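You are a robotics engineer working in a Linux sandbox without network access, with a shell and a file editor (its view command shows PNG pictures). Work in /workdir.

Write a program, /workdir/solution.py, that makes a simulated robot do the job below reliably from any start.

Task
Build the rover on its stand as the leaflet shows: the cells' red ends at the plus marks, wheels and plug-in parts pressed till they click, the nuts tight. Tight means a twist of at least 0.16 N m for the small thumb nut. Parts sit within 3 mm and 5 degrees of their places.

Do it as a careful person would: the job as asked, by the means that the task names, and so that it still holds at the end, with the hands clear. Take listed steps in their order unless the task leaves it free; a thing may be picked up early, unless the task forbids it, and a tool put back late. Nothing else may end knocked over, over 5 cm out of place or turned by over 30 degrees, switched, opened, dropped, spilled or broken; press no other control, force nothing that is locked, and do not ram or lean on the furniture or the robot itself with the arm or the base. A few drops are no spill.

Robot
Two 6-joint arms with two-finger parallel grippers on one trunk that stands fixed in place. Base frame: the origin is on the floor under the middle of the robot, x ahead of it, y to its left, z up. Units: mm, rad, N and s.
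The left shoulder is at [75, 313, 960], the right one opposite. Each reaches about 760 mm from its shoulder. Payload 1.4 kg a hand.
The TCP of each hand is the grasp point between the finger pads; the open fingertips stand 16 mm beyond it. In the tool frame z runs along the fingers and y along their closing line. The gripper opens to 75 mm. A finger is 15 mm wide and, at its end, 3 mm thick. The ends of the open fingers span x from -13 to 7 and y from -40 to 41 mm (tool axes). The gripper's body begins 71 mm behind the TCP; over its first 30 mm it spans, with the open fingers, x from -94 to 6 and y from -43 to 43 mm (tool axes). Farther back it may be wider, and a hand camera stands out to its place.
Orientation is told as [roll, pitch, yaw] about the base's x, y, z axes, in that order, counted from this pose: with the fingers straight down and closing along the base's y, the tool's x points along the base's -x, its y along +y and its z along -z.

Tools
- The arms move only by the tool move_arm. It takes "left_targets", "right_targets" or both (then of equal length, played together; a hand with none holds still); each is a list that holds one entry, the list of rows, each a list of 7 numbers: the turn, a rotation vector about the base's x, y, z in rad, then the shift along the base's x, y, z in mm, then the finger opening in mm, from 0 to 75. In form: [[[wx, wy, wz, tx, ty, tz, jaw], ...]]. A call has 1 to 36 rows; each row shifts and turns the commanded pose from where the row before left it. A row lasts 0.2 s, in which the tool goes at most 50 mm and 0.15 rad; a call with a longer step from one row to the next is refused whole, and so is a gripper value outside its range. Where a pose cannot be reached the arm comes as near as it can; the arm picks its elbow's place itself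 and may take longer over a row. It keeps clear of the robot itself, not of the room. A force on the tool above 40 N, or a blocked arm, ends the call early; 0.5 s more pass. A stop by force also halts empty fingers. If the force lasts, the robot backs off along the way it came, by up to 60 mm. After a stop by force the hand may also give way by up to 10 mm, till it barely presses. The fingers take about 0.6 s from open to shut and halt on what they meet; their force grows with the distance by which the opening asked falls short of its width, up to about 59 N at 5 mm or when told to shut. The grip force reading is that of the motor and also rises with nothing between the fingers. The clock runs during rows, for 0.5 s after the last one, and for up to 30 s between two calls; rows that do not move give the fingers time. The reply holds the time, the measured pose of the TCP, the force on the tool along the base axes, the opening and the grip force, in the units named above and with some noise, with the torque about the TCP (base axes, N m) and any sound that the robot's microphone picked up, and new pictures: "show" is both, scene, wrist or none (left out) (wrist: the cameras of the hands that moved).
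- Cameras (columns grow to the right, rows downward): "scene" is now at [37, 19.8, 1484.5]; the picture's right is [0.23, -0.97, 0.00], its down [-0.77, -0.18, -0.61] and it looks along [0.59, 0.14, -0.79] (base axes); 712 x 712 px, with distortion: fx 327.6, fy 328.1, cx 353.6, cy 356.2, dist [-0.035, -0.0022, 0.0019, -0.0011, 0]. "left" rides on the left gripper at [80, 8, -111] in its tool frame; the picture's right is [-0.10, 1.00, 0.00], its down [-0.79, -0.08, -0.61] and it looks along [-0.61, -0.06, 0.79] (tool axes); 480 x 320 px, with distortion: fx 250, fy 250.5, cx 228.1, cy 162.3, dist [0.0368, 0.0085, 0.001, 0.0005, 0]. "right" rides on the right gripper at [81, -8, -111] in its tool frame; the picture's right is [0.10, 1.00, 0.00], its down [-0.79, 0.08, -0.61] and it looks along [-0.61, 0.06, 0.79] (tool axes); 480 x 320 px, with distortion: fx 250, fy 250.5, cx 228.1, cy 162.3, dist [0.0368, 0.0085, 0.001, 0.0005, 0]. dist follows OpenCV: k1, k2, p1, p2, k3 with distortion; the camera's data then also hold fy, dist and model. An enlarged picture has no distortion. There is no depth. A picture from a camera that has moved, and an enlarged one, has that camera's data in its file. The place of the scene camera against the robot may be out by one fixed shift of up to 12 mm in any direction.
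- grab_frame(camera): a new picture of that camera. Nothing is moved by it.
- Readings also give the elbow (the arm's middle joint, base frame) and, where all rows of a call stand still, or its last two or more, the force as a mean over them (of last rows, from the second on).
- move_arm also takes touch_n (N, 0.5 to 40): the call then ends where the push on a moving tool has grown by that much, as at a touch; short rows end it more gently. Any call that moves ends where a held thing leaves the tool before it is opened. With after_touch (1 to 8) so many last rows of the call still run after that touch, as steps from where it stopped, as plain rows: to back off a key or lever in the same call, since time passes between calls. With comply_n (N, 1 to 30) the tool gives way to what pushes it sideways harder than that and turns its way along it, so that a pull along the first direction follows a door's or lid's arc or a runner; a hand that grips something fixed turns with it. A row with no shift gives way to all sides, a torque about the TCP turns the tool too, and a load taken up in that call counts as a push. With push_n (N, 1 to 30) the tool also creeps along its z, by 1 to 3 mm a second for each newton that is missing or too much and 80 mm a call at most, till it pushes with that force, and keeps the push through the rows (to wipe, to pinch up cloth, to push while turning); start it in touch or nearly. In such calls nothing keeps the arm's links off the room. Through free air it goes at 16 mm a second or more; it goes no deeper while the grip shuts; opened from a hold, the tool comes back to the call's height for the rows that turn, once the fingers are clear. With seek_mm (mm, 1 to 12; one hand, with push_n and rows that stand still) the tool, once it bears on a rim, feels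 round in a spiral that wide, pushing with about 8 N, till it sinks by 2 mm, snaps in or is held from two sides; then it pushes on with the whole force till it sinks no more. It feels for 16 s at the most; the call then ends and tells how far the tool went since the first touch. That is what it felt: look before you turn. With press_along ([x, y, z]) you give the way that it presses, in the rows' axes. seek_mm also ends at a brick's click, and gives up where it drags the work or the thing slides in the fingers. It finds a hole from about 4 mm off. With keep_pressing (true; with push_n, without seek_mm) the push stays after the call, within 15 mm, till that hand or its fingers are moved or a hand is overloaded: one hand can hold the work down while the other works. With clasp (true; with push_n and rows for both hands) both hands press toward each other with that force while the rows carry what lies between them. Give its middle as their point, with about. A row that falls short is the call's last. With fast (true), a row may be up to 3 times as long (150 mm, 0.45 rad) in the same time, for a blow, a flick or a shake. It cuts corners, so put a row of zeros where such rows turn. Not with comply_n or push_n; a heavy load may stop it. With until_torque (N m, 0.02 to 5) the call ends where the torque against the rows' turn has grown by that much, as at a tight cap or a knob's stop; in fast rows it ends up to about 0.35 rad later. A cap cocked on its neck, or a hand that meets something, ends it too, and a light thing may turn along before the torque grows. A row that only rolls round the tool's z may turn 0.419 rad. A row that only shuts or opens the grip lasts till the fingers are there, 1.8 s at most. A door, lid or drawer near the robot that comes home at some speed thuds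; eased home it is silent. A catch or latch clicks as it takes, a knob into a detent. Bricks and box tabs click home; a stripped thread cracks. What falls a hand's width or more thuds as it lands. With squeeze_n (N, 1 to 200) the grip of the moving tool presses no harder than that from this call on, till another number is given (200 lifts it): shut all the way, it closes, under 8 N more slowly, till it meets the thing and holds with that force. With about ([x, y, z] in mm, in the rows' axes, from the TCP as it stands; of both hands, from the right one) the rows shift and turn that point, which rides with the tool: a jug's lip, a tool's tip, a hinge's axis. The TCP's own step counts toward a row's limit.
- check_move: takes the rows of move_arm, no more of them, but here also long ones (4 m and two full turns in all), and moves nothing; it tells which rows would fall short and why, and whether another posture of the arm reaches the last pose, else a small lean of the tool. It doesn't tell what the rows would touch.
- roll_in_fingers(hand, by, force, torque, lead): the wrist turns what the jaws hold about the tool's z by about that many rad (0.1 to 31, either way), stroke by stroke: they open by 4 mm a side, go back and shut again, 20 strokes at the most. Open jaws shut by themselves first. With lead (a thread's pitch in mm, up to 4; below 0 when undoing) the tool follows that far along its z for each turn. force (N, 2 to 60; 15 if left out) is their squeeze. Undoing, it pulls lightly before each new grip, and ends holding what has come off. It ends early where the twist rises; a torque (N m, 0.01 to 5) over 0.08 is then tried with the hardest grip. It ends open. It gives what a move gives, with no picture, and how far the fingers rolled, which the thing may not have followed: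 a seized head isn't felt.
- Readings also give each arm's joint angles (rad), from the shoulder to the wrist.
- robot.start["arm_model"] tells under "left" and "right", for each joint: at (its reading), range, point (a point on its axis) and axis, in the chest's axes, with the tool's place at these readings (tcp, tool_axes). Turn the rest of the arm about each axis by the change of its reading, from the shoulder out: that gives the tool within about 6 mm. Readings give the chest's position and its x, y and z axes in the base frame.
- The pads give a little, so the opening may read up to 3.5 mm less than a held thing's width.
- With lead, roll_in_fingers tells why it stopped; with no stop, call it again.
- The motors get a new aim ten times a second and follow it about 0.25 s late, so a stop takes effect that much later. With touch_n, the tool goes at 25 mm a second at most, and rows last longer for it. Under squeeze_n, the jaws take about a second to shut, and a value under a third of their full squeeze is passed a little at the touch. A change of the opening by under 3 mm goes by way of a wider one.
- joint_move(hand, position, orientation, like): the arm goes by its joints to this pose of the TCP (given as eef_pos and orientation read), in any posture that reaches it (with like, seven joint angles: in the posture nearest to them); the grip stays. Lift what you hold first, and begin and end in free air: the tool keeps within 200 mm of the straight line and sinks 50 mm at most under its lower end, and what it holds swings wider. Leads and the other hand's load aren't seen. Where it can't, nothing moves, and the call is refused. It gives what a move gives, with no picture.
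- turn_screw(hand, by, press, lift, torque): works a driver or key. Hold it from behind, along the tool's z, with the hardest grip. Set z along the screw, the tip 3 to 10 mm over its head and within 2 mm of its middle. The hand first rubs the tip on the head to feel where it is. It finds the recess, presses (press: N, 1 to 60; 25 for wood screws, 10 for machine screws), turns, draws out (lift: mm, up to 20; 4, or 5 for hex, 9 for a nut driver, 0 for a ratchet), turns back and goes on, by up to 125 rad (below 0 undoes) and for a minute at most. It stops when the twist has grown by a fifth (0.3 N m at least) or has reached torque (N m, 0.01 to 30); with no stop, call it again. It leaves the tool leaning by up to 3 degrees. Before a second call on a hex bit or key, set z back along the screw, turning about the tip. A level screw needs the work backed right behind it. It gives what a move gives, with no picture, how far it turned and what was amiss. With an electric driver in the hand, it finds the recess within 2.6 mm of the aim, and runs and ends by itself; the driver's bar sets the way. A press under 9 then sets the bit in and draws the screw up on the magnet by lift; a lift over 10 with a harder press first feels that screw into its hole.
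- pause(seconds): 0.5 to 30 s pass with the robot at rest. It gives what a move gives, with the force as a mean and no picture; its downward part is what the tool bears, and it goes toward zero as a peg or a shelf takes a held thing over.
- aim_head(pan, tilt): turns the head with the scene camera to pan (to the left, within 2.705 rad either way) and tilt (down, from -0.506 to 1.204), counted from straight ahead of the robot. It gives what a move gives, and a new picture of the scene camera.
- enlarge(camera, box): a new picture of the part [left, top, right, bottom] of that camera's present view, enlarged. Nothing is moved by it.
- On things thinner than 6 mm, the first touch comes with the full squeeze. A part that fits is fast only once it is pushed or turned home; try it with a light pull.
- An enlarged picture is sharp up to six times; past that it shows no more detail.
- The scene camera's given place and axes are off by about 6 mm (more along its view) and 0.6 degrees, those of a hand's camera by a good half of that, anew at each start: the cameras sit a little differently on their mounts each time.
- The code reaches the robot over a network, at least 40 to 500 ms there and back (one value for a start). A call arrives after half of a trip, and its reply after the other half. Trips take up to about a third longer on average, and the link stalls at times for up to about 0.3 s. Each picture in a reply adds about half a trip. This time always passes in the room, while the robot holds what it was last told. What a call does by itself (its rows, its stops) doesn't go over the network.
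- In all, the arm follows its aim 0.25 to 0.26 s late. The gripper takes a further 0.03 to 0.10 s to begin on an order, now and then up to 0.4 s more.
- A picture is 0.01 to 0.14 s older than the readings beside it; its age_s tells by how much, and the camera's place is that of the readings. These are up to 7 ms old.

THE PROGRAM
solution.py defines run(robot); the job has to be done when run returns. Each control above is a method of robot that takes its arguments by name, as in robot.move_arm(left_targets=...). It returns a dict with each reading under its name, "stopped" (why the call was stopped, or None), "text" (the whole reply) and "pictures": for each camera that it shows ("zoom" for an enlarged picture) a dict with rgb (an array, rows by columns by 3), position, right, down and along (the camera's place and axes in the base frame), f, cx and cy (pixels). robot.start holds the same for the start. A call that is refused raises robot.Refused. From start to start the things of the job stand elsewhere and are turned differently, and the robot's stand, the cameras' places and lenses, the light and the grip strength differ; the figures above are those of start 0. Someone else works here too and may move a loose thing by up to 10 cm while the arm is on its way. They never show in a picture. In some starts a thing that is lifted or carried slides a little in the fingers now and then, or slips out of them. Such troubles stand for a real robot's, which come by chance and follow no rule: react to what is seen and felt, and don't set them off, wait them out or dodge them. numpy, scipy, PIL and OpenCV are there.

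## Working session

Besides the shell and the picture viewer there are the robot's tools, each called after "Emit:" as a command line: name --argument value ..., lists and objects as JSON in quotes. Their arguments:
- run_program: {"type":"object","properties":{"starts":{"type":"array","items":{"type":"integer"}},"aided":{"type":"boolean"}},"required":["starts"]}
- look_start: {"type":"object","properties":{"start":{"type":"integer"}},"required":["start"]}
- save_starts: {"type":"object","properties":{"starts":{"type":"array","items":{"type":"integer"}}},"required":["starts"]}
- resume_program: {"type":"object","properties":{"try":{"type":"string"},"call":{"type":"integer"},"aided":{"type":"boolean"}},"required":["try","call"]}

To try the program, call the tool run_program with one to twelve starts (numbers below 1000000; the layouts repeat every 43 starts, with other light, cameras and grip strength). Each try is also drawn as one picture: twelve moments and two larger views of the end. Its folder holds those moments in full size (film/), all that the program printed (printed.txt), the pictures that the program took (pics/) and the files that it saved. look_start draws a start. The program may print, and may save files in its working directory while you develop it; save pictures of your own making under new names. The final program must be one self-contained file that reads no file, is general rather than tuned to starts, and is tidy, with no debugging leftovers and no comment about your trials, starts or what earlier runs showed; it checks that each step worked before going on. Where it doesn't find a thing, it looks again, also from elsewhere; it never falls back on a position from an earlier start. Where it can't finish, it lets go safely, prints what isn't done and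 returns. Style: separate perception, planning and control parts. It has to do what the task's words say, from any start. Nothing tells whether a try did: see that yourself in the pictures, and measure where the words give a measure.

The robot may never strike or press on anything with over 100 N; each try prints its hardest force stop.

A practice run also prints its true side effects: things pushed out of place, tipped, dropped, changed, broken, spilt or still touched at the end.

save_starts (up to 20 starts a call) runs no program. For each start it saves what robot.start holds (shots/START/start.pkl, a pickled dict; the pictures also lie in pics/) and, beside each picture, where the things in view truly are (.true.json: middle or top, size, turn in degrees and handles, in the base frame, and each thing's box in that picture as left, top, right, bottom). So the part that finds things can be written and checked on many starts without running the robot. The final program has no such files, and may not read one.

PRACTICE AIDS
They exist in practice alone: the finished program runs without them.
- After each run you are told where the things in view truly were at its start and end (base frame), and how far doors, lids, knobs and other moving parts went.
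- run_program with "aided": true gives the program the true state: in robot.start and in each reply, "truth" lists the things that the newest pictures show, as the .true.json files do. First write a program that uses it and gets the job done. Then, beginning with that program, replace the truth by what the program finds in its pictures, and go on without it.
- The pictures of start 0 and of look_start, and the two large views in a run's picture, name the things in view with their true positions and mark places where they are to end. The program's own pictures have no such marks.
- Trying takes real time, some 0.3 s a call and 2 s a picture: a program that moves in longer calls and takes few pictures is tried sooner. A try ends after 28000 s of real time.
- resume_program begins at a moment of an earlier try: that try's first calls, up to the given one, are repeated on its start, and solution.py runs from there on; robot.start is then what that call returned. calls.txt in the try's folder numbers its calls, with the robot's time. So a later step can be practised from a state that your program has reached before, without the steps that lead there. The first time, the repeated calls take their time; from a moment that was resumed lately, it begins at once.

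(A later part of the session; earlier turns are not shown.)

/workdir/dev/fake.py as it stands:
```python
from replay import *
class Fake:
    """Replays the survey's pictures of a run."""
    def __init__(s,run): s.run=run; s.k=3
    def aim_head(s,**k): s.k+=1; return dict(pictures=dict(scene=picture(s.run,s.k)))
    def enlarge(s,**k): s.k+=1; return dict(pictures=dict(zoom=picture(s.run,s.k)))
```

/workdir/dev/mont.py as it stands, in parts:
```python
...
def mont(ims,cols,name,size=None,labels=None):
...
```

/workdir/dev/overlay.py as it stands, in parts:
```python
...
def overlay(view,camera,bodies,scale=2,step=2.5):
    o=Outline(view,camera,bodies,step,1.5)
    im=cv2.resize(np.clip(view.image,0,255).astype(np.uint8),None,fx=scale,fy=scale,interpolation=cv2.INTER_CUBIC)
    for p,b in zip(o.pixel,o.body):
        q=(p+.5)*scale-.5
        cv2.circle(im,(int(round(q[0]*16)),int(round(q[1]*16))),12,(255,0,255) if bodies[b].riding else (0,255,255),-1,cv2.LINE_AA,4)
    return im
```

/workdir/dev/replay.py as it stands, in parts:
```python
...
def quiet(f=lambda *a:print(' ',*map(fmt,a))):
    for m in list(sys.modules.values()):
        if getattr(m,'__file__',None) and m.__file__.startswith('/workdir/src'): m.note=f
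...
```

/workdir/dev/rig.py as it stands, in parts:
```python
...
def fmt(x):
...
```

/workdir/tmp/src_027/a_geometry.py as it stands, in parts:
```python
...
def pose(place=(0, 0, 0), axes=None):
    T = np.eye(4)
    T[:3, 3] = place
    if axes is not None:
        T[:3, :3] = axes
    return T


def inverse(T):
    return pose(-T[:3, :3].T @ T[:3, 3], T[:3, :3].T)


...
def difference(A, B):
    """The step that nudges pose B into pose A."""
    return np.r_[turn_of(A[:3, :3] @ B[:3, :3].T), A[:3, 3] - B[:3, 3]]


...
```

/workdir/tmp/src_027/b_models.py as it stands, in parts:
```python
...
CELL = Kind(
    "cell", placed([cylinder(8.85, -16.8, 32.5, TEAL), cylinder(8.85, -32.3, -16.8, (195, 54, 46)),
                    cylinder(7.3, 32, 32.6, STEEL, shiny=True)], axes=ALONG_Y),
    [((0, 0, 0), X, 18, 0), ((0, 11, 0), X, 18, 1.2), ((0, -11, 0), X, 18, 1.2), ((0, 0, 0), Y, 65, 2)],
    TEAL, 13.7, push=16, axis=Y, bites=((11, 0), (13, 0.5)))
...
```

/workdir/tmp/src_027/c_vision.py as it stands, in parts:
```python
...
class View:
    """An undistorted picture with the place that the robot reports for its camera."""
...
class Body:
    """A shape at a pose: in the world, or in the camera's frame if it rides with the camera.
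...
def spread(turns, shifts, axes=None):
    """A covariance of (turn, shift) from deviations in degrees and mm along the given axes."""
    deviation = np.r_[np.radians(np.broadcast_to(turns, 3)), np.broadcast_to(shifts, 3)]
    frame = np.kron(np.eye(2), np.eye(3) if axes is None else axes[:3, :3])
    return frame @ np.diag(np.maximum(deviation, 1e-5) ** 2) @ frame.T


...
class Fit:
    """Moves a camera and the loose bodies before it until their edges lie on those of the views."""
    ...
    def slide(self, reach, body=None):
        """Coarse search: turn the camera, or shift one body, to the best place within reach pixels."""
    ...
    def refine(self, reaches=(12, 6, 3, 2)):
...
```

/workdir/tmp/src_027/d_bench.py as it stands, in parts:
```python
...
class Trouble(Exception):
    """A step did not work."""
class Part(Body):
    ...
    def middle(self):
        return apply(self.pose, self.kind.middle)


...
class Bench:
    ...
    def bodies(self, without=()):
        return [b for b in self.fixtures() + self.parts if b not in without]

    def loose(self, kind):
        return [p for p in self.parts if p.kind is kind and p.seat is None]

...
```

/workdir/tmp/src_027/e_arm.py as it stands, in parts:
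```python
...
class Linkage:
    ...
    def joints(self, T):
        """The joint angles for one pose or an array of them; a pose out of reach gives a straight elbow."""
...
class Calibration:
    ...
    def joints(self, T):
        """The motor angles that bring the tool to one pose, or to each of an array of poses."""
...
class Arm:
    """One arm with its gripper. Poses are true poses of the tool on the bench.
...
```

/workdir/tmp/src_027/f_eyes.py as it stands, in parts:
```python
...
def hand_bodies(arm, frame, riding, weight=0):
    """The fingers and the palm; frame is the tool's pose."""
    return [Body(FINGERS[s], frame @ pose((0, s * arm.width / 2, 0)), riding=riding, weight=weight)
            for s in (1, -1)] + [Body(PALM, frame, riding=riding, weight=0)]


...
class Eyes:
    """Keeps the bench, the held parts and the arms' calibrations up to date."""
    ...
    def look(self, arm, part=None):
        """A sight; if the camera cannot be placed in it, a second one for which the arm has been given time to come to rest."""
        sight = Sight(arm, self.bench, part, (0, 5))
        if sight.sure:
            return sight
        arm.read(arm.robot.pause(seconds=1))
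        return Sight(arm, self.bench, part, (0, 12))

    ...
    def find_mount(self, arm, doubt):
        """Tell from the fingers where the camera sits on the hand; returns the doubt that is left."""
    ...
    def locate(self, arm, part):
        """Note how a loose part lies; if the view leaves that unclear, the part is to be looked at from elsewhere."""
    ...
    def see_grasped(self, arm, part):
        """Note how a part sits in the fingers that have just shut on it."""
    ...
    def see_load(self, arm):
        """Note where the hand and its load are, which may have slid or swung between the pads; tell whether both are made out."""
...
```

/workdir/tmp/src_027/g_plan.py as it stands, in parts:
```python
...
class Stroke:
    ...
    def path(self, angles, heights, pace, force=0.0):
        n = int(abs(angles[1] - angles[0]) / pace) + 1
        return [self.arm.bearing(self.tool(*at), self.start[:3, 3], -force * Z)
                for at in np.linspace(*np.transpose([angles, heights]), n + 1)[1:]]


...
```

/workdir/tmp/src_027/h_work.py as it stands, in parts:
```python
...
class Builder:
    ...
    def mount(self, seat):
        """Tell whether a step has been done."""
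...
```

```bash
cd /workdir; sed -n 78,92p src/b_models.py; sed -n 150,200p src/e_arm.py; grep -n "def practice_postures" -A22 src/g_plan.py; ls runs/028_start42/pics | grep png | tr '\n' ' ' | cut -c1-4000; cat runs/028_start42/printed.txt
```

```text
    return [((x, 0, z), closing, width, cost + 0.25 * k) for k, z in enumerate(heights)]


CELL = Kind(
    "cell", placed([cylinder(8.85, -16.8, 32.5, TEAL), cylinder(8.85, -32.3, -16.8, (195, 54, 46)),
                    cylinder(7.3, 32, 32.6, STEEL, shiny=True)], axes=ALONG_Y),
    [((0, 0, 0), X, 18, 0), ((0, 11, 0), X, 18, 1.2), ((0, -11, 0), X, 18, 1.2), ((0, 0, 0), Y, 65, 2)],
    TEAL, 13.7, push=16, axis=Y, bites=((11, 0), (13, 0.5)))

MOTOR = Kind(
    "motor", [box(-12.5, 12.5, -22, 0, -12.5, 12.5, (170, 125, 35), shiny=True)] + placed(
        [cylinder(12.4, -51.8, -22, STEEL, shiny=True), cylinder(4.9, 0, 5.6, STEEL, 12, shiny=True),
         cylinder(2.5, 5.6, 16.4, STEEL, 12, shiny=True)], axes=ALONG_Y),
    [((0, -26, 0), X, 25, 0), ((0, -26, 3), X, 25, 0.3)]
    + [((0, y, 0), rot_y(a) @ X, 25, 0.5) for a in np.radians([-36, -30, -24, -18, -10, 10, 18, 24, 30, 36]) for y in (-30, -33)],
    load is the part that it holds, and hold that part's pose in the tool frame. Friction lets each joint trail
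    its aim by up to a play; aim is reckoned from the rows sent and drawn toward what the readings tell.
    shunned lists tool poses that have not worked, each with a cost.
    """

    PLAY = np.array([2.6, 7.5, 3.0, 3.2, 3.4, 2.7]) / 1000
    STIFFNESS = np.array([80, 80, 80, 10, 10, 10]) * 1000.0
    LONGEST_CALL = 36

    def __init__(self, robot, name):
        self.robot, self.name = robot, name
        self.linkage = Linkage(robot.start, name)
        self.calibration = Calibration(self.linkage)
        self.load = self.hold = self.held_width = self.halt = None
        self.jaw, self.sounds, self.shunned = WIDEST_JAW, [], []
        self.read(robot.start)
        self.aim = self.target = self.q
        self.unsure = 3.0
        self.mount = inverse(self.linkage.tool(self.q)) @ View(robot.start["pictures"][name]).reported

    def read(self, reply):
        self.sounds += re.findall(r"\w+", " ".join(re.findall(r"heard:(.*)", reply["text"])))
        if self.name + "_eef_pos" in reply:
            axes = Rotation.from_euler("xyz", reply[self.name + "_orientation"]).as_matrix() @ np.diag([-1.0, 1, -1])
            self.q = self.linkage.joints(pose(reply[self.name + "_eef_pos"], axes))
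            self.width = reply[self.name + "_gripper_width"]

    @property
    def pose(self):
        return self.calibration.tool(self.q)

    def stops(self):
        """The least and the greatest motor angles; a joint's offset brings one of its stops nearer."""
        offsets = self.calibration.state[Calibration.OFFSET]
        return self.linkage.ranges[:, 0] - np.minimum(offsets, 0), self.linkage.ranges[:, 1] - np.maximum(offsets, 0)

    def within_reach(self, q):
        """The nearest posture within the stops; the free joints make up for those at a stop, above all in the tool's height."""
        low, high = self.stops() + np.array([[0.012], [-0.012]])
        low[2] = self.linkage.straight_elbow() + 0.15
        near, weights = np.clip(q, low, high), np.array([100, 100, 100, 1, 1, 3])
        for _ in range(3 * np.any(near != q)):
            tool, free = self.calibration.tool(near), (near > low) & (near < high)
            effects = self.calibration.effects(near, tool[:3, 3])[:, :6] * free * weights[:, None]
            miss = weights * difference(self.calibration.tool(q), tool)
            near = np.clip(near + np.linalg.solve(effects.T @ effects + 30 ** 2 * np.eye(6), effects.T @ miss), low, high)
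        return near

    def margin(self, q):
        """How far, in rad, a posture keeps from the joints' stops and, in like measure, from singular postures."""
        low, high = self.stops()
445:    def practice_postures(self, arm):
446-        """Unlike postures over the bench, each with an opening, in which an arm can learn its errors."""
447-        side = -arm.linkage.sign
448-        for x, y, z, roll, pitch, opening in ((-130, 90, 130, 0, 0.15, 75), (-60, 170, 110, 0.9, 0.1, 45),
449-                                              (-70, 60, 90, -0.7, 0.45, 30)):
450-            place = self.bench.chassis.pose[:3, 3] + (x, side * y, z)
451-            out = place[:2] - arm.linkage.base[:2]
452-            axes = rot_z(np.arctan2(out[1], out[0])) @ rot_y(np.pi - pitch) @ rot_z(side * roll)
453-            while arm.margin(arm.calibration.joints(pose(place, axes))) < 0.1 and length(place[:2] - arm.linkage.base[:2]) > 300:
454-                place[:2] -= 10 * unit(out)
455-            yield arm.calibration.joints(pose(place, axes)), opening
456-
457-    def lookout(self, place):
458-        """The arm and the tool pose that serve best to look at a place from above, or None."""
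459-        terrain, rated = Terrain(self.bench), []
460-        axes = [pose(axes=rot_z(yaw) @ rot_y(np.pi + lean) @ rot_z(roll))
461-                for yaw, lean, roll in itertools.product(np.arange(12) * np.pi / 6, (0, 0.3, 0.6), np.arange(12) * np.pi / 6)]
462-        for arm in self.arms:
463-            tools = pose(place) @ np.array(axes) @ pose(-apply(arm.mount, (0, -50, 250)))
464-            costs = posture_costs(arm, tools) + 3 * tools[:, 2, :3] @ arm.mount[:3, 2]
465-            rated += [(costs[k], arm, tools[k]) for k in np.argsort(costs)[:40]
466-                      if np.isfinite(costs[k]) and terrain.headroom(apply(tools[k], hand_points(WIDEST_JAW))) > 25]
467-        return min(rated, key=lambda r: r[0])[1:] if rated else None
000_left.png 000_right.png 000_scene.png 003_scene.png 004_zoom.png 005_zoom.png 006_zoom.png 007_zoom.png 008_zoom.png 009_zoom.png 010_zoom.png 011_zoom.png 014_right.png 015_right.png 017_right.png 018_right.png 021_right.png 025_left.png 026_left.png 028_left.png 029_left.png 032_left.png 036_left.png 037_zoom.png 040_left.png 041_zoom.png 045_left.png 046_zoom.png 050_left.png 051_zoom.png 054_left.png 055_zoom.png 071_left.png 072_zoom.png 077_left.png 078_zoom.png 080_left.png 081_zoom.png 089_left.png 090_zoom.png 094_left.png 095_zoom.png 097_left.png 098_zoom.png 105_left.png 106_zoom.png 110_left.png 111_zoom.png 114_left.png 115_zoom.png 120_left.png 121_zoom.png 125_left.png 126_zoom.png 128_left.png 129_zoom.png 140_left.png 141_zoom.png 146_left.png 147_zoom.png 149_left.png 150_zoom.png 156_left.png 157_zoom.png 161_left.png 162_zoom.png 164_left.png 165_zoom.png 174_left.png 175_zoom.png 180_left.png 181_zoom.png 183_left.png 184_zoom.png 187_left.png 188_zoom.png 192_left.png 193_zoom.png 195_left.png 196_zoom.png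 201_left.png 202_zoom.png 206_left.png 207_zoom.png 212_left.png 213_zoom.png 216_left.png 217_zoom.png 221_left.png 222_zoom.png 225_left.png 226_zoom.png 229_left.png 230_zoom.png 235_left.png 236_zoom.png 239_left.png 240_zoom.png 245_left.png 246_zoom.png 248_left.png 249_zoom.png 253_left.png 254_zoom.png 257_left.png 258_zoom.png 261_left.png 262_zoom.png 272_left.png 273_zoom.png 278_right.png 279_zoom.png 281_right.png 282_zoom.png 287_right.png 288_zoom.png 293_right.png 294_zoom.png 296_right.png 297_zoom.png 321_right.png 323_right.png 325_right.png 327_right.png 331_right.png 332_zoom.png 334_right.png 335_zoom.png 349_left.png 350_zoom.png 352_left.png 353_zoom.png 359_left.png 360_zoom.png 363_left.png 364_zoom.png 366_left.png 367_zoom.png 375_zoom.png 376_zoom.png 377_zoom.png 378_zoom.png 379_zoom.png 380_zoom.png 381_zoom.png 382_zoom.png 384_right.png 387_left.png 392_left.png 393_zoom.png 394_zoom.png 398_left.png 399_zoom.png 401_left.png 402_zoom.png 406_left.png 407_zoom.png 410_left.png 411_zoom.png 414_left.png 415_zoom.png 423_zoom.png 424_zoom.png 425_zoom.png 426_zoom.png 427_zoom.png 428_zoom.png 429_zoom.png 430_zoom.png 434_left.png 435_zoom.png 437_left.png 438_zoom.png 444_left.png 445_zoom.png 448_left.png 449_zoom.png 451_left.png 452_zoom.png 459_zoom.png 460_zoom.png 461_zoom.png 462_zoom.png 463_zoom.png 464_zoom.png 465_zoom.png 466_zoom.png 471_left.png 472_zoom.png 474_left.png 475_zoom.png 479_left.png 480_zoom.png 483_left.png 484_zoom.png 486_left.png 487_zoom.png 496_zoom.png 497_zoom.png 498_zoom.png 499_zoom.png 500_zoom.png 501_zoom.png 502_zoom.png 503_zoom.png 507_left.png 508_zoom.png 510_left.png 511_zoom.png 516_left.png 517_zoom.png 520_left.png 521_zoom.png 523_left.png 524_zoom.png 532_zoom.png 533_zoom.png 534_zoom.png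 535_zoom.png 536_zoom.png 537_zoom.png 538_zoom.png 539_zoom.png 543_left.png 544_zoom.png 546_left.png 547_zoom.png 551_left.png 552_zoom.png 556_left.png 557_zoom.png 559_left.png 560_zoom.png 568_zoom.png 569_zoom.png 570_zoom.png 571_zoom.png 572_zoom.png 573_zoom.png 574_zoom.png 575_zoom.png 579_left.png 580_zoom.png 583_left.png 584_zoom.png 589_left.png 590_zoom.png 593_left.png 594_zoom.png 596_left.png 597_zoom.png 604_zoom.png 605_zoom.png 606_zoom.png 607_zoom.png 608_zoom.png 609_zoom.png 610_zoom.png 611_zoom.png 616_left.png 617_zoom.png 618_zoom.png 620_left.png 621_zoom.png 626_left.png 627_zoom.png 630_left.png 631_zoom.png 637_left.png 638_zoom.png 642_left.png 643_zoom.png 645_left.png 646_zoom.png 651_left.png 652_zoom.png 656_left.png 657_zoom.png 659_left.png 660_zoom.png 667_zoom.png 668_zoom.png 669_zoom.png 670_zoom.png 671_zoom.png 672_zoom.png 673_zoom.png 674_zoom.png 678_left.png 679_zoom.png 681_left.png 682_zoom.png 686_left.png 687_zoom.png 690_left.png 691_zoom.png 694_left.png 695_zoom.png 702_zoom.png 703_zoom.png 704_zoom.png 705_zoom.png 706_zoom.png 707_zoom.png 708_zoom.png 709_zoom.png 71
rear spacer: the left hand's camera does not make out the spacer or the bench
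rear spacer: the left hand's camera does not make out the spacer or the bench
rear spacer: the left hand's camera does not make out the spacer or the bench
rear spacer: the left hand's camera does not make out the spacer or the bench
rear spacer: the left hand's camera does not make out the spacer or the bench
rear spacer: the left hand's camera does not make out the spacer or the bench
rear spacer: the left hand's camera does not make out the spacer or the bench
rear spacer: the spacer has not stayed where it was put
rear spacer: the left hand's camera does not make out the spacer or the bench
rear spacer: the left hand's camera does not make out the spacer or the bench
rear spacer: the left hand's camera does not make out the spacer or the bench
rear spacer: the spacer has slipped
rear spacer: the left hand's camera does not make out the spacer or the bench
rear spacer: the fingers have not shut on the spacer as they should
rear spacer: the left hand's camera does not make out the spacer or the bench
rear spacer: the left hand's camera has no clear view of the spacer
Not done: rear spacer, left spacer, right spacer, deck, rear nut, left nut, right nut, beacon, distance sensor, control module.
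```

```bash
cd /workdir; cat > tmp/r35.py <<'E'
import sys; sys.path[:0]=['dev','src']
from replay import *
from fake import Fake
import glob
class Rb:
    def __init__(s,n): s.n=n; s.start=pickle.load(open(f'shots/{n}/start.pkl','rb')); s.q=[]; s.width=75
    def pic(s,name):
        k=s.q.pop(0) if len(s.q)>1 or name!='zoom' else s.q[0]
        f=glob.glob(f'runs/028_start{s.n}/pics/{k:03d}_*.png')[0]; p=json.load(open(f[:-3]+'json')); p['rgb']=cv2.imread(f)[...,::-1]
        if name!='zoom':
            s.arm.q=s.arm.linkage.joints(View(p).reported@inverse(s.m0)); s.arm.width=s.width
        return dict(text='',pictures={name:p})
    def grab_frame(s,camera): return s.pic(camera)
    def enlarge(s,camera,box): return s.pic('zoom')
    def pause(s,seconds): raise Trouble('pause')
rb=Rb(35); arm=Arm(rb,'left'); rb.arm=arm; rb.m0=arm.mount
eyes=Eyes(Fake('28/35')); b=eyes.bench
doubt=spread(0.35,3)
for w,ks in ((75,(28,29)),(45,(31,32)),(30,(35,))):
    rb.width=arm.width=w; rb.q=list(ks)
    if w>40: doubt=eyes.find_mount(arm,doubt); print('mount',difference(arm.mount,rb.m0))
    eyes.look(arm)
rb.width=75
for k in (38,42,50,58,66,74):
    rb.q=[k]
    try: eyes.look(arm)
    except Trouble as t: print(t)
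cell=sorted(b.loose(CELL),key=lambda p:-p.middle[0])[0]
rb.width=30
for k in (78,82): rb.q=[k,k+1]; eyes.locate(arm,cell)
rb.width=17; rb.q=[87,88]; eyes.see_grasped(arm,cell)
print('hold',arm.hold)
ims=[]
for k in (92,127,162,198):
    rb.q=[k,k+1]; h=arm.hold; print(k,eyes.see_load(arm))
    rb.q=[k,k+1]; s=eyes.look(arm,cell)
    ims.append(overlay(s.views[1],s.camera,[Body(cell.shape,arm.pose@arm.hold)]+hand_bodies(arm,inverse(arm.mount),True,1)+b.bodies([cell]),1,6)); arm.hold=h
mont(ims,2,'tmp/ov.png',(720,480),[str(i) for i in range(4)])
E
time timeout 120 python3 tmp/r35.py 2>&1 | tail -50
```

```text
  tray 1 0.95 1 [0.5 0.7 -0.0]
  tray -1 0.93 1 [1.1 -0.3 -0.0]
  found caster [508.8 123.1 776.7] 1.00 True 1.74
  found spacer [568.1 327.6 767.7] 1.00 True 1.37
  doubted spacer [377.6 276.5 777.7] 1.00 True 1.04
  doubted spacer [377.6 276.5 777.7] 1.00 True 1.04
mount [0. 0. 0. 0. 0. 0.]
    look l <2.9 1.2 -1.9 | 14.2 3.4 17.2> 0.82 901 
mount [0. 0. 0. 0. 0. 0.]
    look l <-0.7 0.2 -0.3 | -0.9 -5.0 0.0> 0.68 694 
    look l <0.5 0.1 -0.0 | -1.4 9.0 0.7> 0.82 1252 
    look l <0.8 -0.2 0.2 | -12.1 -6.6 -6.8> 0.71 1039 
    look l <-1.1 0.4 0.4 | -1.4 6.8 1.2> 0.67 1123 
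    look l <-0.0 -0.0 0.2 | -4.1 -2.5 0.9> 0.64 409 
    look l <-0.7 -0.1 0.5 | -0.8 5.9 -0.6> 0.74 694 
    look l <0.0 0.2 0.2 | -1.7 -4.6 -0.7> 0.61 227 
    look l <-0.1 -0.1 0.1 | 1.2 -0.3 -0.7> 0.47 179 
    look l <-0.3 0.1 -0.2 | -0.7 -3.1 -1.3> 0.51 731 
  locate cell <-2.0 -10.4 -0.2 | 0.0 2.6 -1.9> False [0.60 0.61 0.71] 233
    look l <0.1 0.1 0.1 | 0.3 -4.8 0.4> 0.70 761 
  locate cell <0.4 -0.0 0.1 | -0.2 -3.0 0.8> False [0.59 0.56] 249
    look l <0.0 -0.1 -0.1 | 1.1 -0.7 -0.3> 0.67 809 
  grasped <-0.1 0.0 0.3 | -1.9 -0.2 0.0> 0.47 216
hold [[ 0.01  0.99 -0.13 -1.  ]
 [ 1.   -0.    0.01 -5.82]
 [ 0.01 -0.13 -0.99 10.62]
 [ 0.    0.    0.    1.  ]]
    look l <-0.2 -0.0 -0.1 | 2.0 -4.5 1.2> 0.74 2019 
    slid? <0.0 -0.0 -0.0 | -0.1 -0.0 -0.0> 0.47 <-0.6 0.0 -0.2 | -0.1 0.4 1.1> 0.52
  hold <0.0 0.0 0.0 | -0.0 -0.1 0.0> 0.47 223
92 True
    look l <-0.0 0.0 -0.0 | 0.1 -0.2 0.0> 0.74 2015 
    look l <0.1 -0.0 0.0 | 0.4 -0.0 -0.3> 0.74 1977 
    slid? <-0.3 0.1 -0.5 | 0.3 0.4 -0.2> 0.28 <-8.6 0.1 0.2 | -0.0 -0.7 -0.6> 0.41
  hold <0.0 -8.6 -0.4 | -0.7 -0.0 0.6> 0.41 215
127 True
    look l <0.0 -0.0 0.0 | 0.1 -0.2 0.0> 0.74 1972 
    look l <-0.2 -0.0 -0.1 | 0.1 -2.3 0.9> 0.76 1991 
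    slid? <0.4 0.0 0.3 | -0.2 -0.4 0.3> 0.23 <6.7 -0.1 0.1 | 0.0 0.2 -1.0> 0.51
  hold <0.0 6.7 -0.0 | 0.4 0.0 0.9> 0.51 228
162 True
    look l <-0.0 0.0 -0.0 | 0.1 -0.2 0.0> 0.76 2003 
    look l <0.3 -0.1 -0.0 | 1.9 -0.5 -0.2> 0.77 1933 
    slid? <0.1 0.0 -0.1 | 0.1 -0.1 0.1> 0.25 <-9.5 0.1 -2.0 | 0.3 -0.3 -1.5> 0.53
  hold <0.0 -9.7 0.2 | -0.3 0.0 1.6> 0.53 213
198 True
    look l <0.0 -0.0 -0.0 | 0.1 -0.2 0.1> 0.76 1941 
real	0m12.831s
user	0m16.217s
sys	0m0.285s
```

View /workdir/tmp/ov.png

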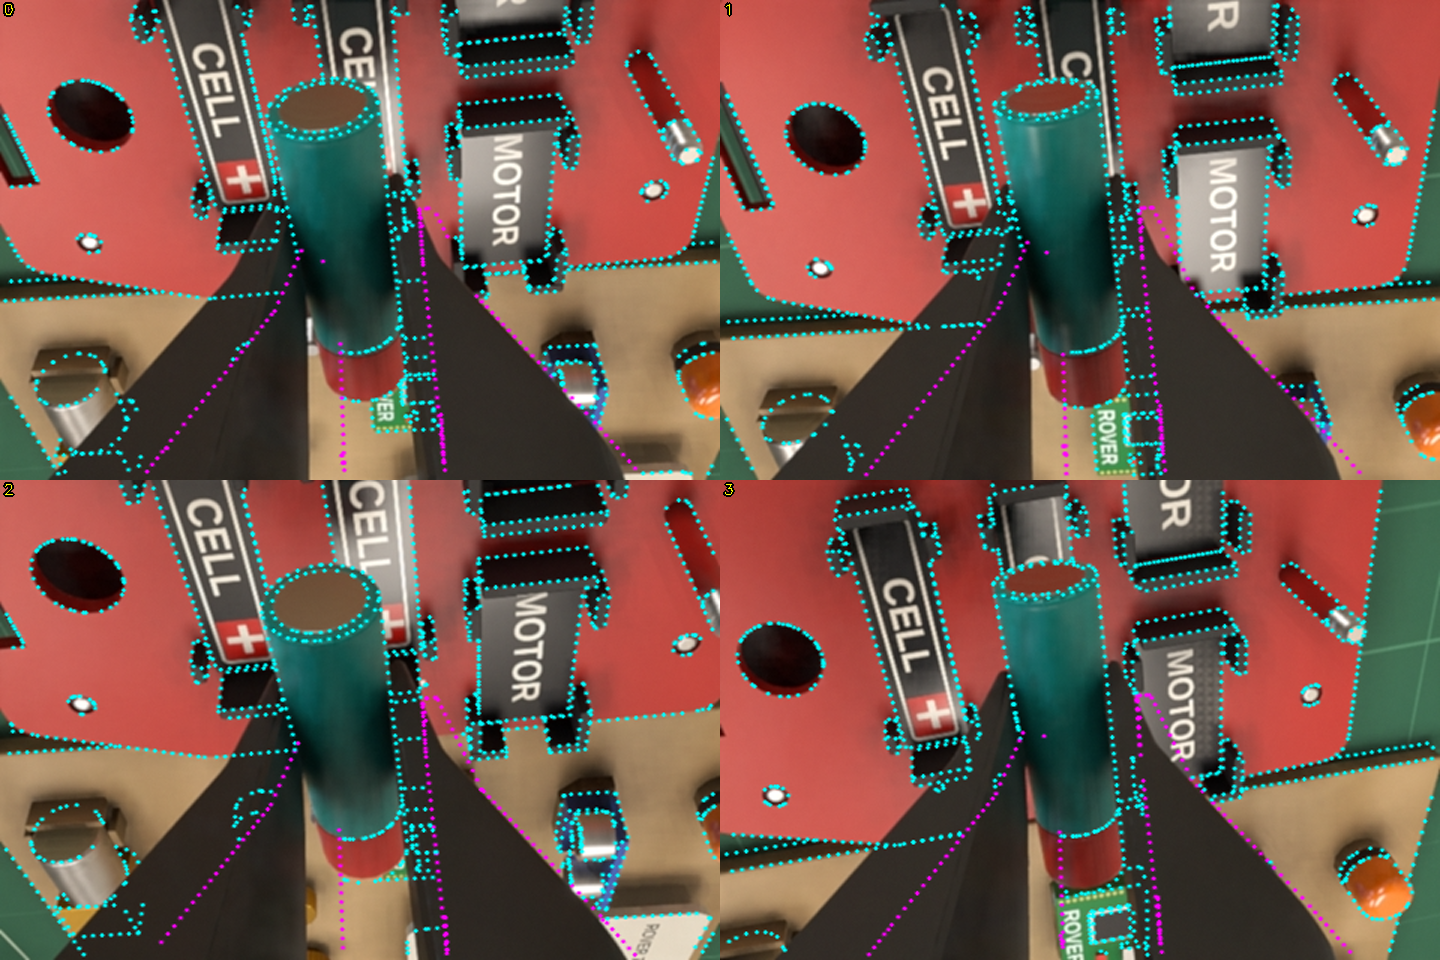

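```bash
cd /workdir; python3 - <<'E'
from PIL import Image, ImageDraw
import glob
ks=[272,278,281,287,293,296,297,321,323,325,327,331,332,334,335,349,359,363,366,384]
W,H=400,267
im=Image.new('RGB',(W*4,H*5))
for i,k in enumerate(ks):
    f=glob.glob(f'runs/028_start42/pics/{k}_*.png')[0]
    p=Image.open(f).resize((W,H)); ImageDraw.Draw(p).text((4,4),f.split('/')[-1],fill='yellow'); im.paste(p,((i%4)*W,(i//4)*H))
im.save('tmp/m42.png')
E
awk '$2>265 && $2<385' runs/028_start42/calls.txt | tr '\n' ';'
```

```text
243 268.1 s move_arm;244 268.1 s check_move;245 268.2 s check_move;246 272.2 s move_arm;247 272.3 s grab_frame;248 272.3 s enlarge;249 273.7 s move_arm;250 273.8 s grab_frame;251 273.9 s enlarge;252 276.8 s move_arm;253 277.5 s move_arm;254 279.3 s move_arm;255 279.6 s grab_frame;256 279.6 s enlarge;257 281.6 s move_arm;258 289.9 s move_arm;259 292.6 s move_arm;260 292.7 s grab_frame;261 292.7 s enlarge;262 295.2 s move_arm;263 295.2 s grab_frame;264 295.3 s enlarge;265 296.4 s move_arm;266 297.1 s move_arm;267 298.2 s move_arm;268 298.9 s move_arm;269 301.1 s move_arm;270 307.3 s move_arm;271 308.5 s move_arm;272 309.2 s move_arm;273 310.0 s move_arm;274 310.7 s move_arm;275 311.5 s move_arm;276 313.7 s move_arm;277 317.4 s move_arm;278 323.6 s move_arm;279 327.4 s move_arm;280 333.6 s move_arm;281 337.4 s move_arm;282 343.6 s move_arm;283 347.6 s move_arm;284 349.1 s move_arm;285 349.2 s grab_frame;286 351.2 s pause;287 351.2 s grab_frame;288 353.3 s move_arm;289 353.4 s grab_frame;290 355.4 s pause;291 355.4 s grab_frame;292 359.9 s move_arm;293 361.0 s move_arm;294 363.3 s move_arm;295 363.4 s grab_frame;296 363.4 s enlarge;297 365.7 s pause;298 365.7 s grab_frame;299 365.8 s enlarge;300 368.1 s move_arm;301 368.9 s move_arm;302 371.2 s move_arm;303 373.3 s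 move_arm;304 375.7 s move_arm;305 376.8 s move_arm;306 379.2 s move_arm;307 384.2 s move_arm;308 384.3 s check_move;309 384.3 s check_move;
```

View /workdir/tmp/m42.png

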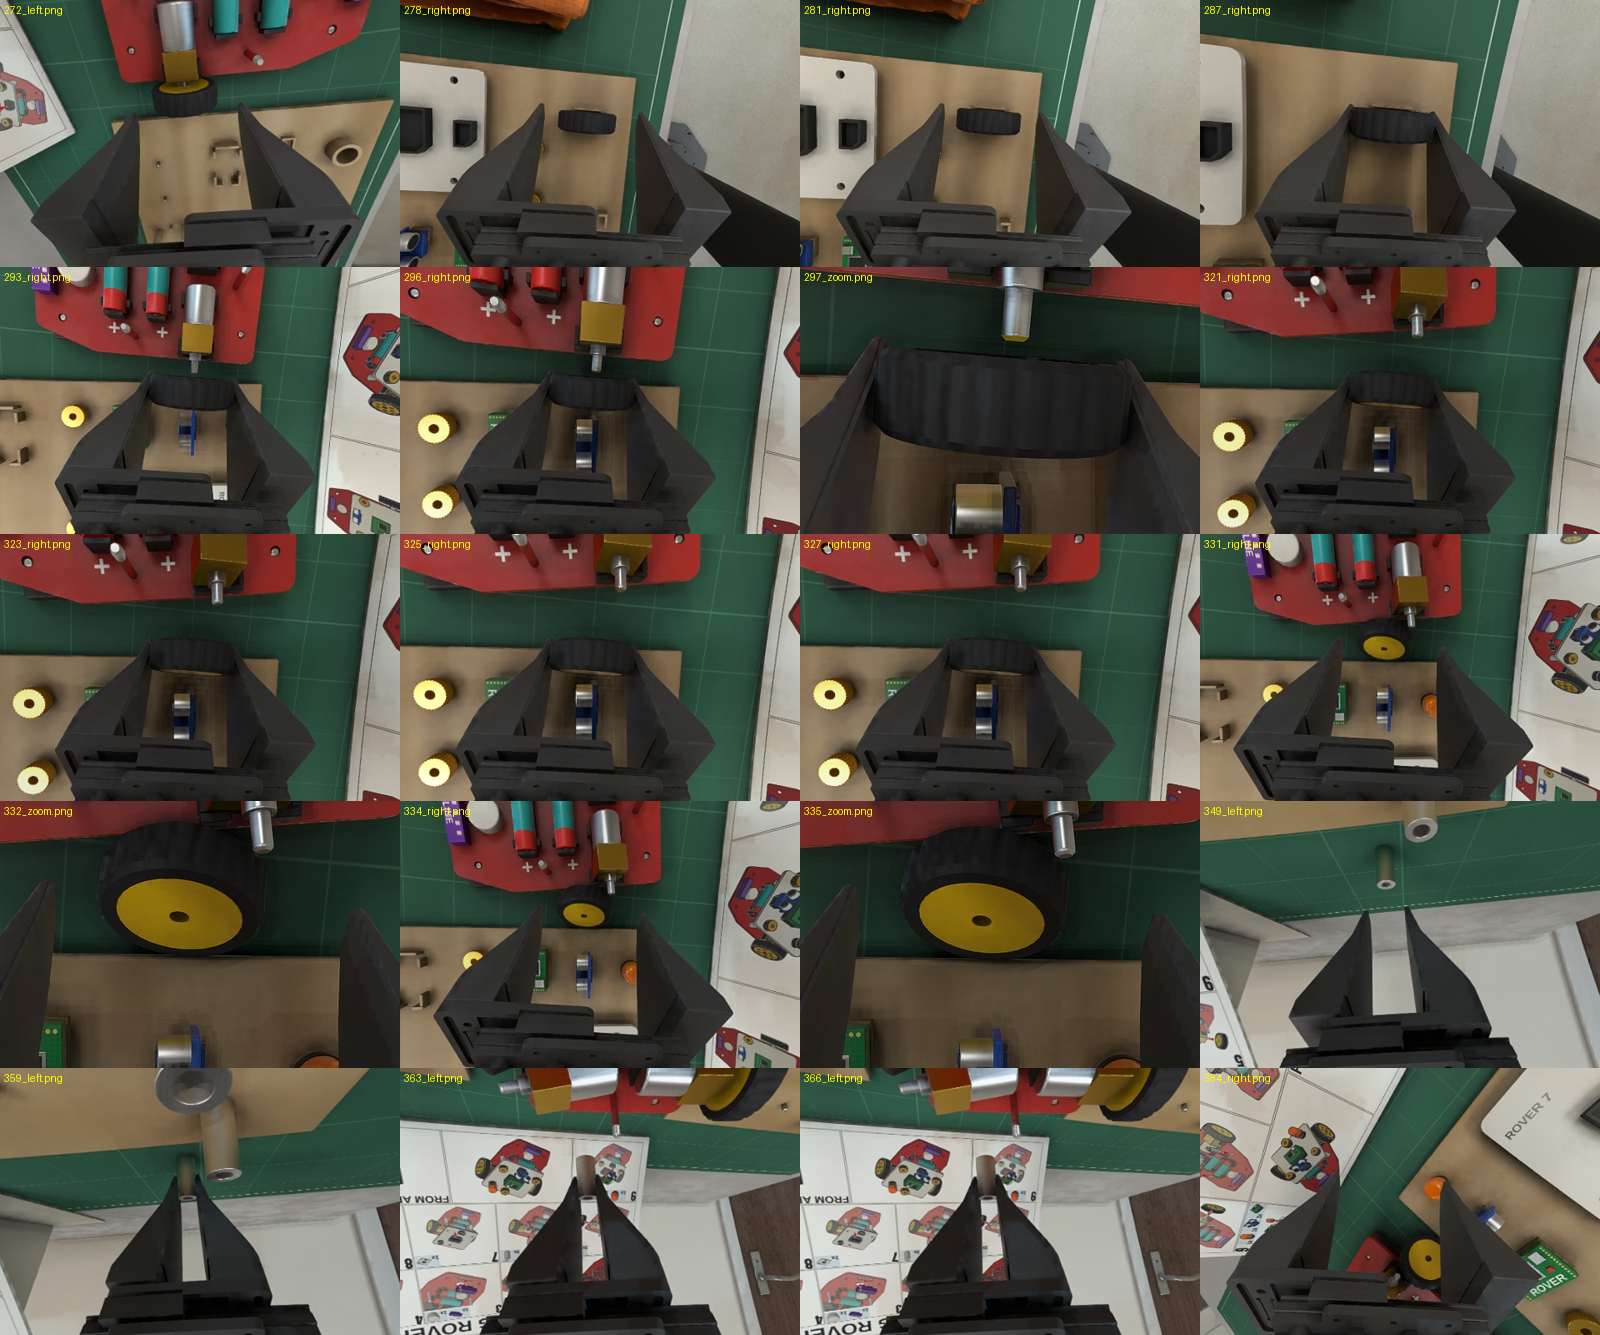

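```bash
cd /workdir; cat > tmp/fm.py <<'E'
import sys; sys.path[:0]=['dev','src']
from replay import *
import glob,time
quiet(lambda *a:None)
st=pickle.load(open('shots/35/start.pkl','rb'))
class Rb: start=st
def load(f):
    p=json.load(open(f[:-3]+'json')); p['rgb']=cv2.imread(f)[...,::-1]; return p
def fits(view,arm,doubt,mount):
    bodies = hand_bodies(arm, np.eye(4), False, 1) + [Body(Eyes.BACKDROP, mount, weight=0)]
    old=Fit([view], mount, doubt, bodies).refine((20, 12, 6, 3))
    new=Fit([view], mount, doubt, bodies).slide(25).refine((12, 6, 3))
    more=[Fit([view], mount, doubt, bodies) for _ in range(4)]
    for f,s in zip(more,(X,-X,Y,-Y)):
        f.eye.pose=mount@pose(5*s); f.refine((12,12,6,3))
    return old,new,more
for d in sorted(glob.glob('runs/02[78]_*'))[int(sys.argv[1])::2]:
  for side in('left','right'):
    arm=Arm(Rb,side); fs=sorted(glob.glob(f'{d}/pics/0[0-5]?_{side}.png'))
    for f,w in ((fs[1],75),(fs[3],45)):
        arm.width=w
        old,new,more=fits(View(load(f)),arm,spread(0.35,3),arm.mount)
        b=max(more,key=lambda f:f.eye.support)
        print(d[-2:],side[0],w,'old %.2f'%old.eye.support,fmt(difference(old.camera,arm.mount)),'slide %.2f'%new.eye.support,fmt(difference(new.camera,arm.mount)),[round(float(m.eye.support),2) for m in more],fmt(difference(b.camera,arm.mount)))
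E
time (OMP_NUM_THREADS=1 timeout 100 python3 tmp/fm.py 0 > tmp/fm0.txt 2>&1 & OMP_NUM_THREADS=1 timeout 100 python3 tmp/fm.py 1 > tmp/fm1.txt 2>&1; wait); cat tmp/fm0.txt tmp/fm1.txt | sort
```

```text
33 l 45 old 0.86 <0.3 0.0 0.1 | -2.6 -1.0 0.5> slide 0.88 <0.3 -0.0 0.0 | -2.8 -1.1 1.1> [0.83, 0.87, 0.86, 0.87] <0.2 -0.0 -0.0 | -2.4 -1.2 0.4>
33 l 75 old 0.89 <0.1 0.1 0.1 | -2.7 -1.3 0.5> slide 0.68 <-0.1 0.1 0.1 | -2.2 -1.1 -1.3> [0.6, 0.87, 0.67, 0.88] <0.1 0.1 0.0 | -2.7 -1.4 0.4>
33 r 45 old 0.88 <0.0 -0.1 -0.1 | 3.7 1.4 -1.6> slide 0.85 <-0.1 0.0 -0.1 | 3.7 1.2 -2.2> [0.89, 0.47, 0.85, 0.86] <-0.0 -0.1 -0.1 | 3.7 1.4 -1.6>
33 r 75 old 0.83 <-0.1 0.2 -0.0 | 3.5 1.4 -1.9> slide 0.84 <-0.1 0.2 -0.0 | 3.5 1.4 -1.9> [0.83, 0.5, 0.46, 0.85] <-0.1 0.2 -0.1 | 3.5 1.4 -1.9>
34 l 45 old 0.77 <0.3 -0.2 -0.1 | -4.9 -0.2 0.3> slide 0.79 <0.3 -0.3 0.0 | -4.9 -0.0 0.4> [0.82, 0.84, 0.73, 0.82] <0.3 -0.2 -0.0 | -5.3 -0.1 1.3>
34 l 75 old 0.66 <-0.2 -0.0 0.2 | -5.9 -0.2 1.4> slide 0.55 <0.2 -0.4 0.0 | -4.6 -0.2 -0.6> [0.65, 0.7, 0.52, 0.36] <-0.1 -0.1 0.2 | -5.8 -0.2 1.5>
34 r 45 old 0.82 <-0.1 -0.2 -0.1 | -3.3 2.9 3.0> slide 0.89 <-0.1 -0.2 -0.1 | -3.5 2.8 3.3> [0.88, 0.55, 0.88, 0.81] <-0.1 -0.2 -0.1 | -3.4 2.8 3.3>
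34 r 75 old 0.54 <-0.2 -0.1 0.0 | -3.1 2.8 1.5> slide 0.57 <0.1 -0.1 -0.1 | -3.1 3.0 0.9> [0.56, 0.54, 0.57, 0.57] <0.1 -0.1 -0.1 | -3.0 2.9 0.9>
35 l 45 old 0.29 <0.0 -0.1 0.1 | -0.5 0.3 -0.8> slide 0.88 <0.0 -0.2 -0.1 | -6.8 5.7 -0.4> [0.88, 0.32, 0.26, 0.23] <0.1 -0.3 -0.1 | -6.9 5.7 0.6>
35 l 75 old 0.44 <-0.1 -0.2 0.1 | -2.0 0.4 -1.8> slide 0.67 <-0.3 -0.3 -0.1 | -6.5 5.1 -1.7> [0.86, 0.38, 0.45, 0.29] <-0.3 -0.1 -0.0 | -7.3 5.1 -0.1>
35 r 45 old 0.90 <-0.1 0.0 0.0 | 0.4 0.8 2.8> slide 0.90 <-0.2 0.0 0.0 | 0.2 0.8 2.8> [0.87, 0.88, 0.83, 0.92] <-0.1 -0.0 -0.0 | 0.4 0.8 3.0>
35 r 75 old 0.54 <-0.0 -0.0 0.0 | 1.2 1.1 0.0> slide 0.53 <-0.1 -0.0 0.1 | 1.1 1.1 0.2> [0.52, 0.59, 0.54, 0.73] <-0.0 0.0 -0.1 | -0.0 0.6 3.4>
36 l 45 old 0.92 <0.2 -0.1 0.1 | -1.9 2.1 -0.9> slide 0.89 <0.1 -0.0 0.0 | -2.1 1.8 -0.8> [0.89, 0.43, 0.91, 0.92] <0.2 -0.1 0.0 | -1.7 2.1 -1.1>
36 l 75 old 0.91 <-0.1 -0.0 0.1 | -2.4 1.7 -0.3> slide 0.87 <-0.1 -0.0 0.1 | -2.4 1.6 -0.4> [0.91, 0.41, 0.91, 0.85] <-0.1 -0.0 0.1 | -2.4 1.7 -0.3>
36 r 45 old 0.90 <-0.1 -0.2 0.1 | -1.3 -2.3 2.6> slide 0.90 <-0.0 -0.2 0.1 | -1.4 -2.4 2.7> [0.25, 0.92, 0.93, 0.89] <-0.2 -0.2 0.2 | -1.2 -2.2 2.4>
36 r 75 old 0.66 <-0.4 -0.0 0.3 | -0.8 -2.1 0.2> slide 0.63 <-0.3 -0.1 0.3 | -0.7 -1.8 0.2> [0.56, 0.62, 0.63, 0.81] <-0.1 0.0 0.1 | -1.8 -2.1 2.9>
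37 l 45 old 0.81 <-0.0 0.1 -0.0 | 2.1 4.2 -2.7> slide 0.83 <-0.1 0.1 -0.0 | 1.9 4.1 -2.3> [0.81, 0.39, 0.79, 0.83] <-0.0 0.1 0.0 | 2.1 4.4 -2.9>
37 l 75 old 0.88 <-0.1 0.2 -0.1 | 1.7 3.6 -1.9> slide 0.85 <-0.1 0.2 -0.1 | 1.7 3.6 -1.9> [0.86, 0.41, 0.61, 0.73] <-0.1 0.2 -0.1 | 1.8 3.6 -1.8>
37 r 45 old 0.93 <-0.2 -0.0 0.0 | 1.6 -2.3 -0.3> slide 0.93 <-0.2 -0.1 0.1 | 1.7 -2.2 -0.4> [0.29, 0.94, 0.91, 0.91] <-0.2 -0.1 0.1 | 1.5 -2.2 -0.1>
37 r 75 old 0.83 <0.1 0.1 0.1 | 1.2 -1.6 -0.1> slide 0.82 <0.1 0.1 0.1 | 1.2 -1.7 -0.1> [0.4, 0.84, 0.85, 0.84] <0.1 0.1 -0.0 | 1.3 -1.9 -0.4>
38 l 45 old 0.89 <0.0 -0.1 0.0 | -2.3 0.7 1.3> slide 0.91 <0.0 -0.0 0.0 | -2.4 0.7 1.2> [0.91, 0.9, 0.92, 0.91] <0.1 -0.1 0.0 | -2.4 0.7 1.6>
38 l 75 old 0.87 <-0.1 0.1 0.0 | -3.3 0.3 2.4> slide 0.71 <-0.1 -0.0 0.1 | -2.5 0.7 0.9> [0.75, 0.85, 0.71, 0.86] <-0.1 0.1 0.0 | -3.3 0.3 2.4>
38 r 45 old 0.83 <-0.4 -0.2 0.1 | -2.5 -0.0 -0.7> slide 0.81 <-0.4 -0.2 0.1 | -2.7 0.0 -0.4> [0.84, 0.4, 0.86, 0.86] <-0.4 -0.2 0.1 | -2.6 0.0 -0.4>
38 r 75 old 0.86 <-0.2 -0.1 0.1 | -3.6 0.4 1.0> slide 0.62 <-0.0 -0.0 0.0 | -3.1 0.3 -0.7> [0.87, 0.65, 0.64, 0.85] <-0.3 -0.1 0.1 | -3.6 0.3 1.0>
39 l 45 old 0.91 <0.0 -0.0 0.2 | 0.3 -0.0 1.1> slide 0.91 <0.1 -0.0 0.1 | 0.5 -0.0 0.8> [0.89, 0.91, 0.88, 0.9] <0.1 -0.0 0.2 | 0.3 0.1 1.3>
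39 l 75 old 0.85 <-0.1 0.1 0.1 | -0.3 -0.4 1.7> slide 0.85 <-0.1 0.2 0.1 | -0.3 -0.5 1.7> [0.62, 0.85, 0.77, 0.86] <-0.1 0.2 0.1 | -0.3 -0.5 1.7>
39 r 45 old 0.89 <-0.2 -0.2 0.1 | -2.0 -2.1 0.7> slide 0.89 <-0.3 -0.2 0.2 | -2.0 -1.9 0.6> [0.29, 0.87, 0.93, 0.95] <-0.3 -0.3 0.0 | -1.8 -2.2 0.4>
39 r 75 old 0.86 <-0.1 -0.2 0.0 | -2.2 -1.8 1.0> slide 0.78 <-0.0 -0.2 0.1 | -1.7 -1.7 -0.2> [0.81, 0.87, 0.87, 0.8] <-0.0 -0.2 0.0 | -2.2 -1.8 1.0>
40 l 45 old 0.86 <-0.0 -0.2 0.1 | -7.5 1.6 0.2> slide 0.81 <0.0 -0.3 0.1 | -7.1 1.6 -0.6> [0.88, 0.27, 0.85, 0.37] <0.0 -0.2 0.1 | -7.6 1.7 0.5>
40 l 75 old 0.86 <-0.1 -0.0 0.0 | -8.6 1.3 2.1> slide 0.56 <-0.1 -0.2 -0.1 | -6.7 1.2 -2.9> [0.69, 0.35, 0.68, 0.35] <-0.5 0.0 0.3 | -7.6 1.8 -1.5>
40 r 45 old 0.89 <0.1 -0.0 0.1 | 1.7 -4.0 -0.6> slide 0.86 <0.1 -0.0 0.1 | 1.8 -4.1 -0.6> [0.27, 0.9, 0.41, 0.87] <0.0 0.0 0.1 | 1.9 -4.2 -1.2>
40 r 75 old 0.83 <0.1 0.1 0.1 | 1.3 -3.8 0.3> slide 0.84 <0.1 0.1 0.1 | 1.3 -3.8 0.4> [0.24, 0.85, 0.45, 0.84] <0.1 0.0 0.1 | 1.3 -3.7 0.4>
41 l 45 old 0.89 <0.1 0.1 0.1 | -3.2 -0.6 -2.5> slide 0.92 <0.1 0.1 0.0 | -3.1 -0.7 -3.0> [0.84, 0.88, 0.9, 0.86] <0.1 0.1 0.0 | -3.1 -0.7 -2.7>
41 l 75 old 0.85 <-0.1 0.2 -0.1 | -3.8 -1.3 -1.4> slide 0.91 <0.0 0.0 0.0 | -2.9 -0.8 -3.1> [0.9, 0.87, 0.89, 0.85] <-0.0 0.0 0.0 | -2.9 -0.9 -3.1>
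41 r 45 old 0.89 <-0.4 -0.1 0.2 | -3.4 -0.6 0.2> slide 0.86 <-0.4 -0.1 0.2 | -3.2 -0.5 0.1> [0.88, 0.86, 0.85, 0.86] <-0.4 -0.2 0.2 | -3.2 -0.6 0.1>
41 r 75 old 0.78 <-0.4 0.0 0.2 | -4.0 -0.3 0.8> slide 0.62 <-0.1 0.1 0.1 | -3.4 -0.5 -0.7> [0.78, 0.65, 0.65, 0.78] <-0.4 0.1 0.3 | -4.6 -0.1 2.9>
42 l 45 old 0.90 <-0.2 -0.1 -0.0 | -3.9 2.4 1.0> slide 0.89 <-0.1 -0.1 0.0 | -4.0 2.6 1.2> [0.88, 0.47, 0.86, 0.51] <-0.1 -0.0 -0.0 | -3.8 2.4 0.6>
42 l 75 old 0.86 <-0.3 -0.0 0.1 | -4.7 2.4 2.4> slide 0.78 <0.1 -0.0 -0.0 | -3.5 2.6 -0.8> [0.87, 0.3, 0.7, 0.86] <-0.3 0.0 0.1 | -4.7 2.4 2.3>
42 r 45 old 0.90 <-0.1 -0.1 -0.0 | 0.2 -0.5 -2.5> slide 0.87 <-0.0 -0.2 -0.0 | 0.1 -0.4 -1.8> [0.9, 0.9, 0.85, 0.88] <-0.1 -0.1 -0.0 | 0.2 -0.5 -2.3>
42 r 75 old 0.83 <-0.0 -0.2 0.2 | -0.0 0.1 -1.2> slide 0.82 <-0.0 -0.2 0.2 | -0.0 0.1 -1.2> [0.81, 0.85, 0.81, 0.83] <0.0 -0.2 -0.0 | 0.7 -0.5 -3.3>
real	0m3.566s
user	0m6.518s
sys	0m0.282s
```

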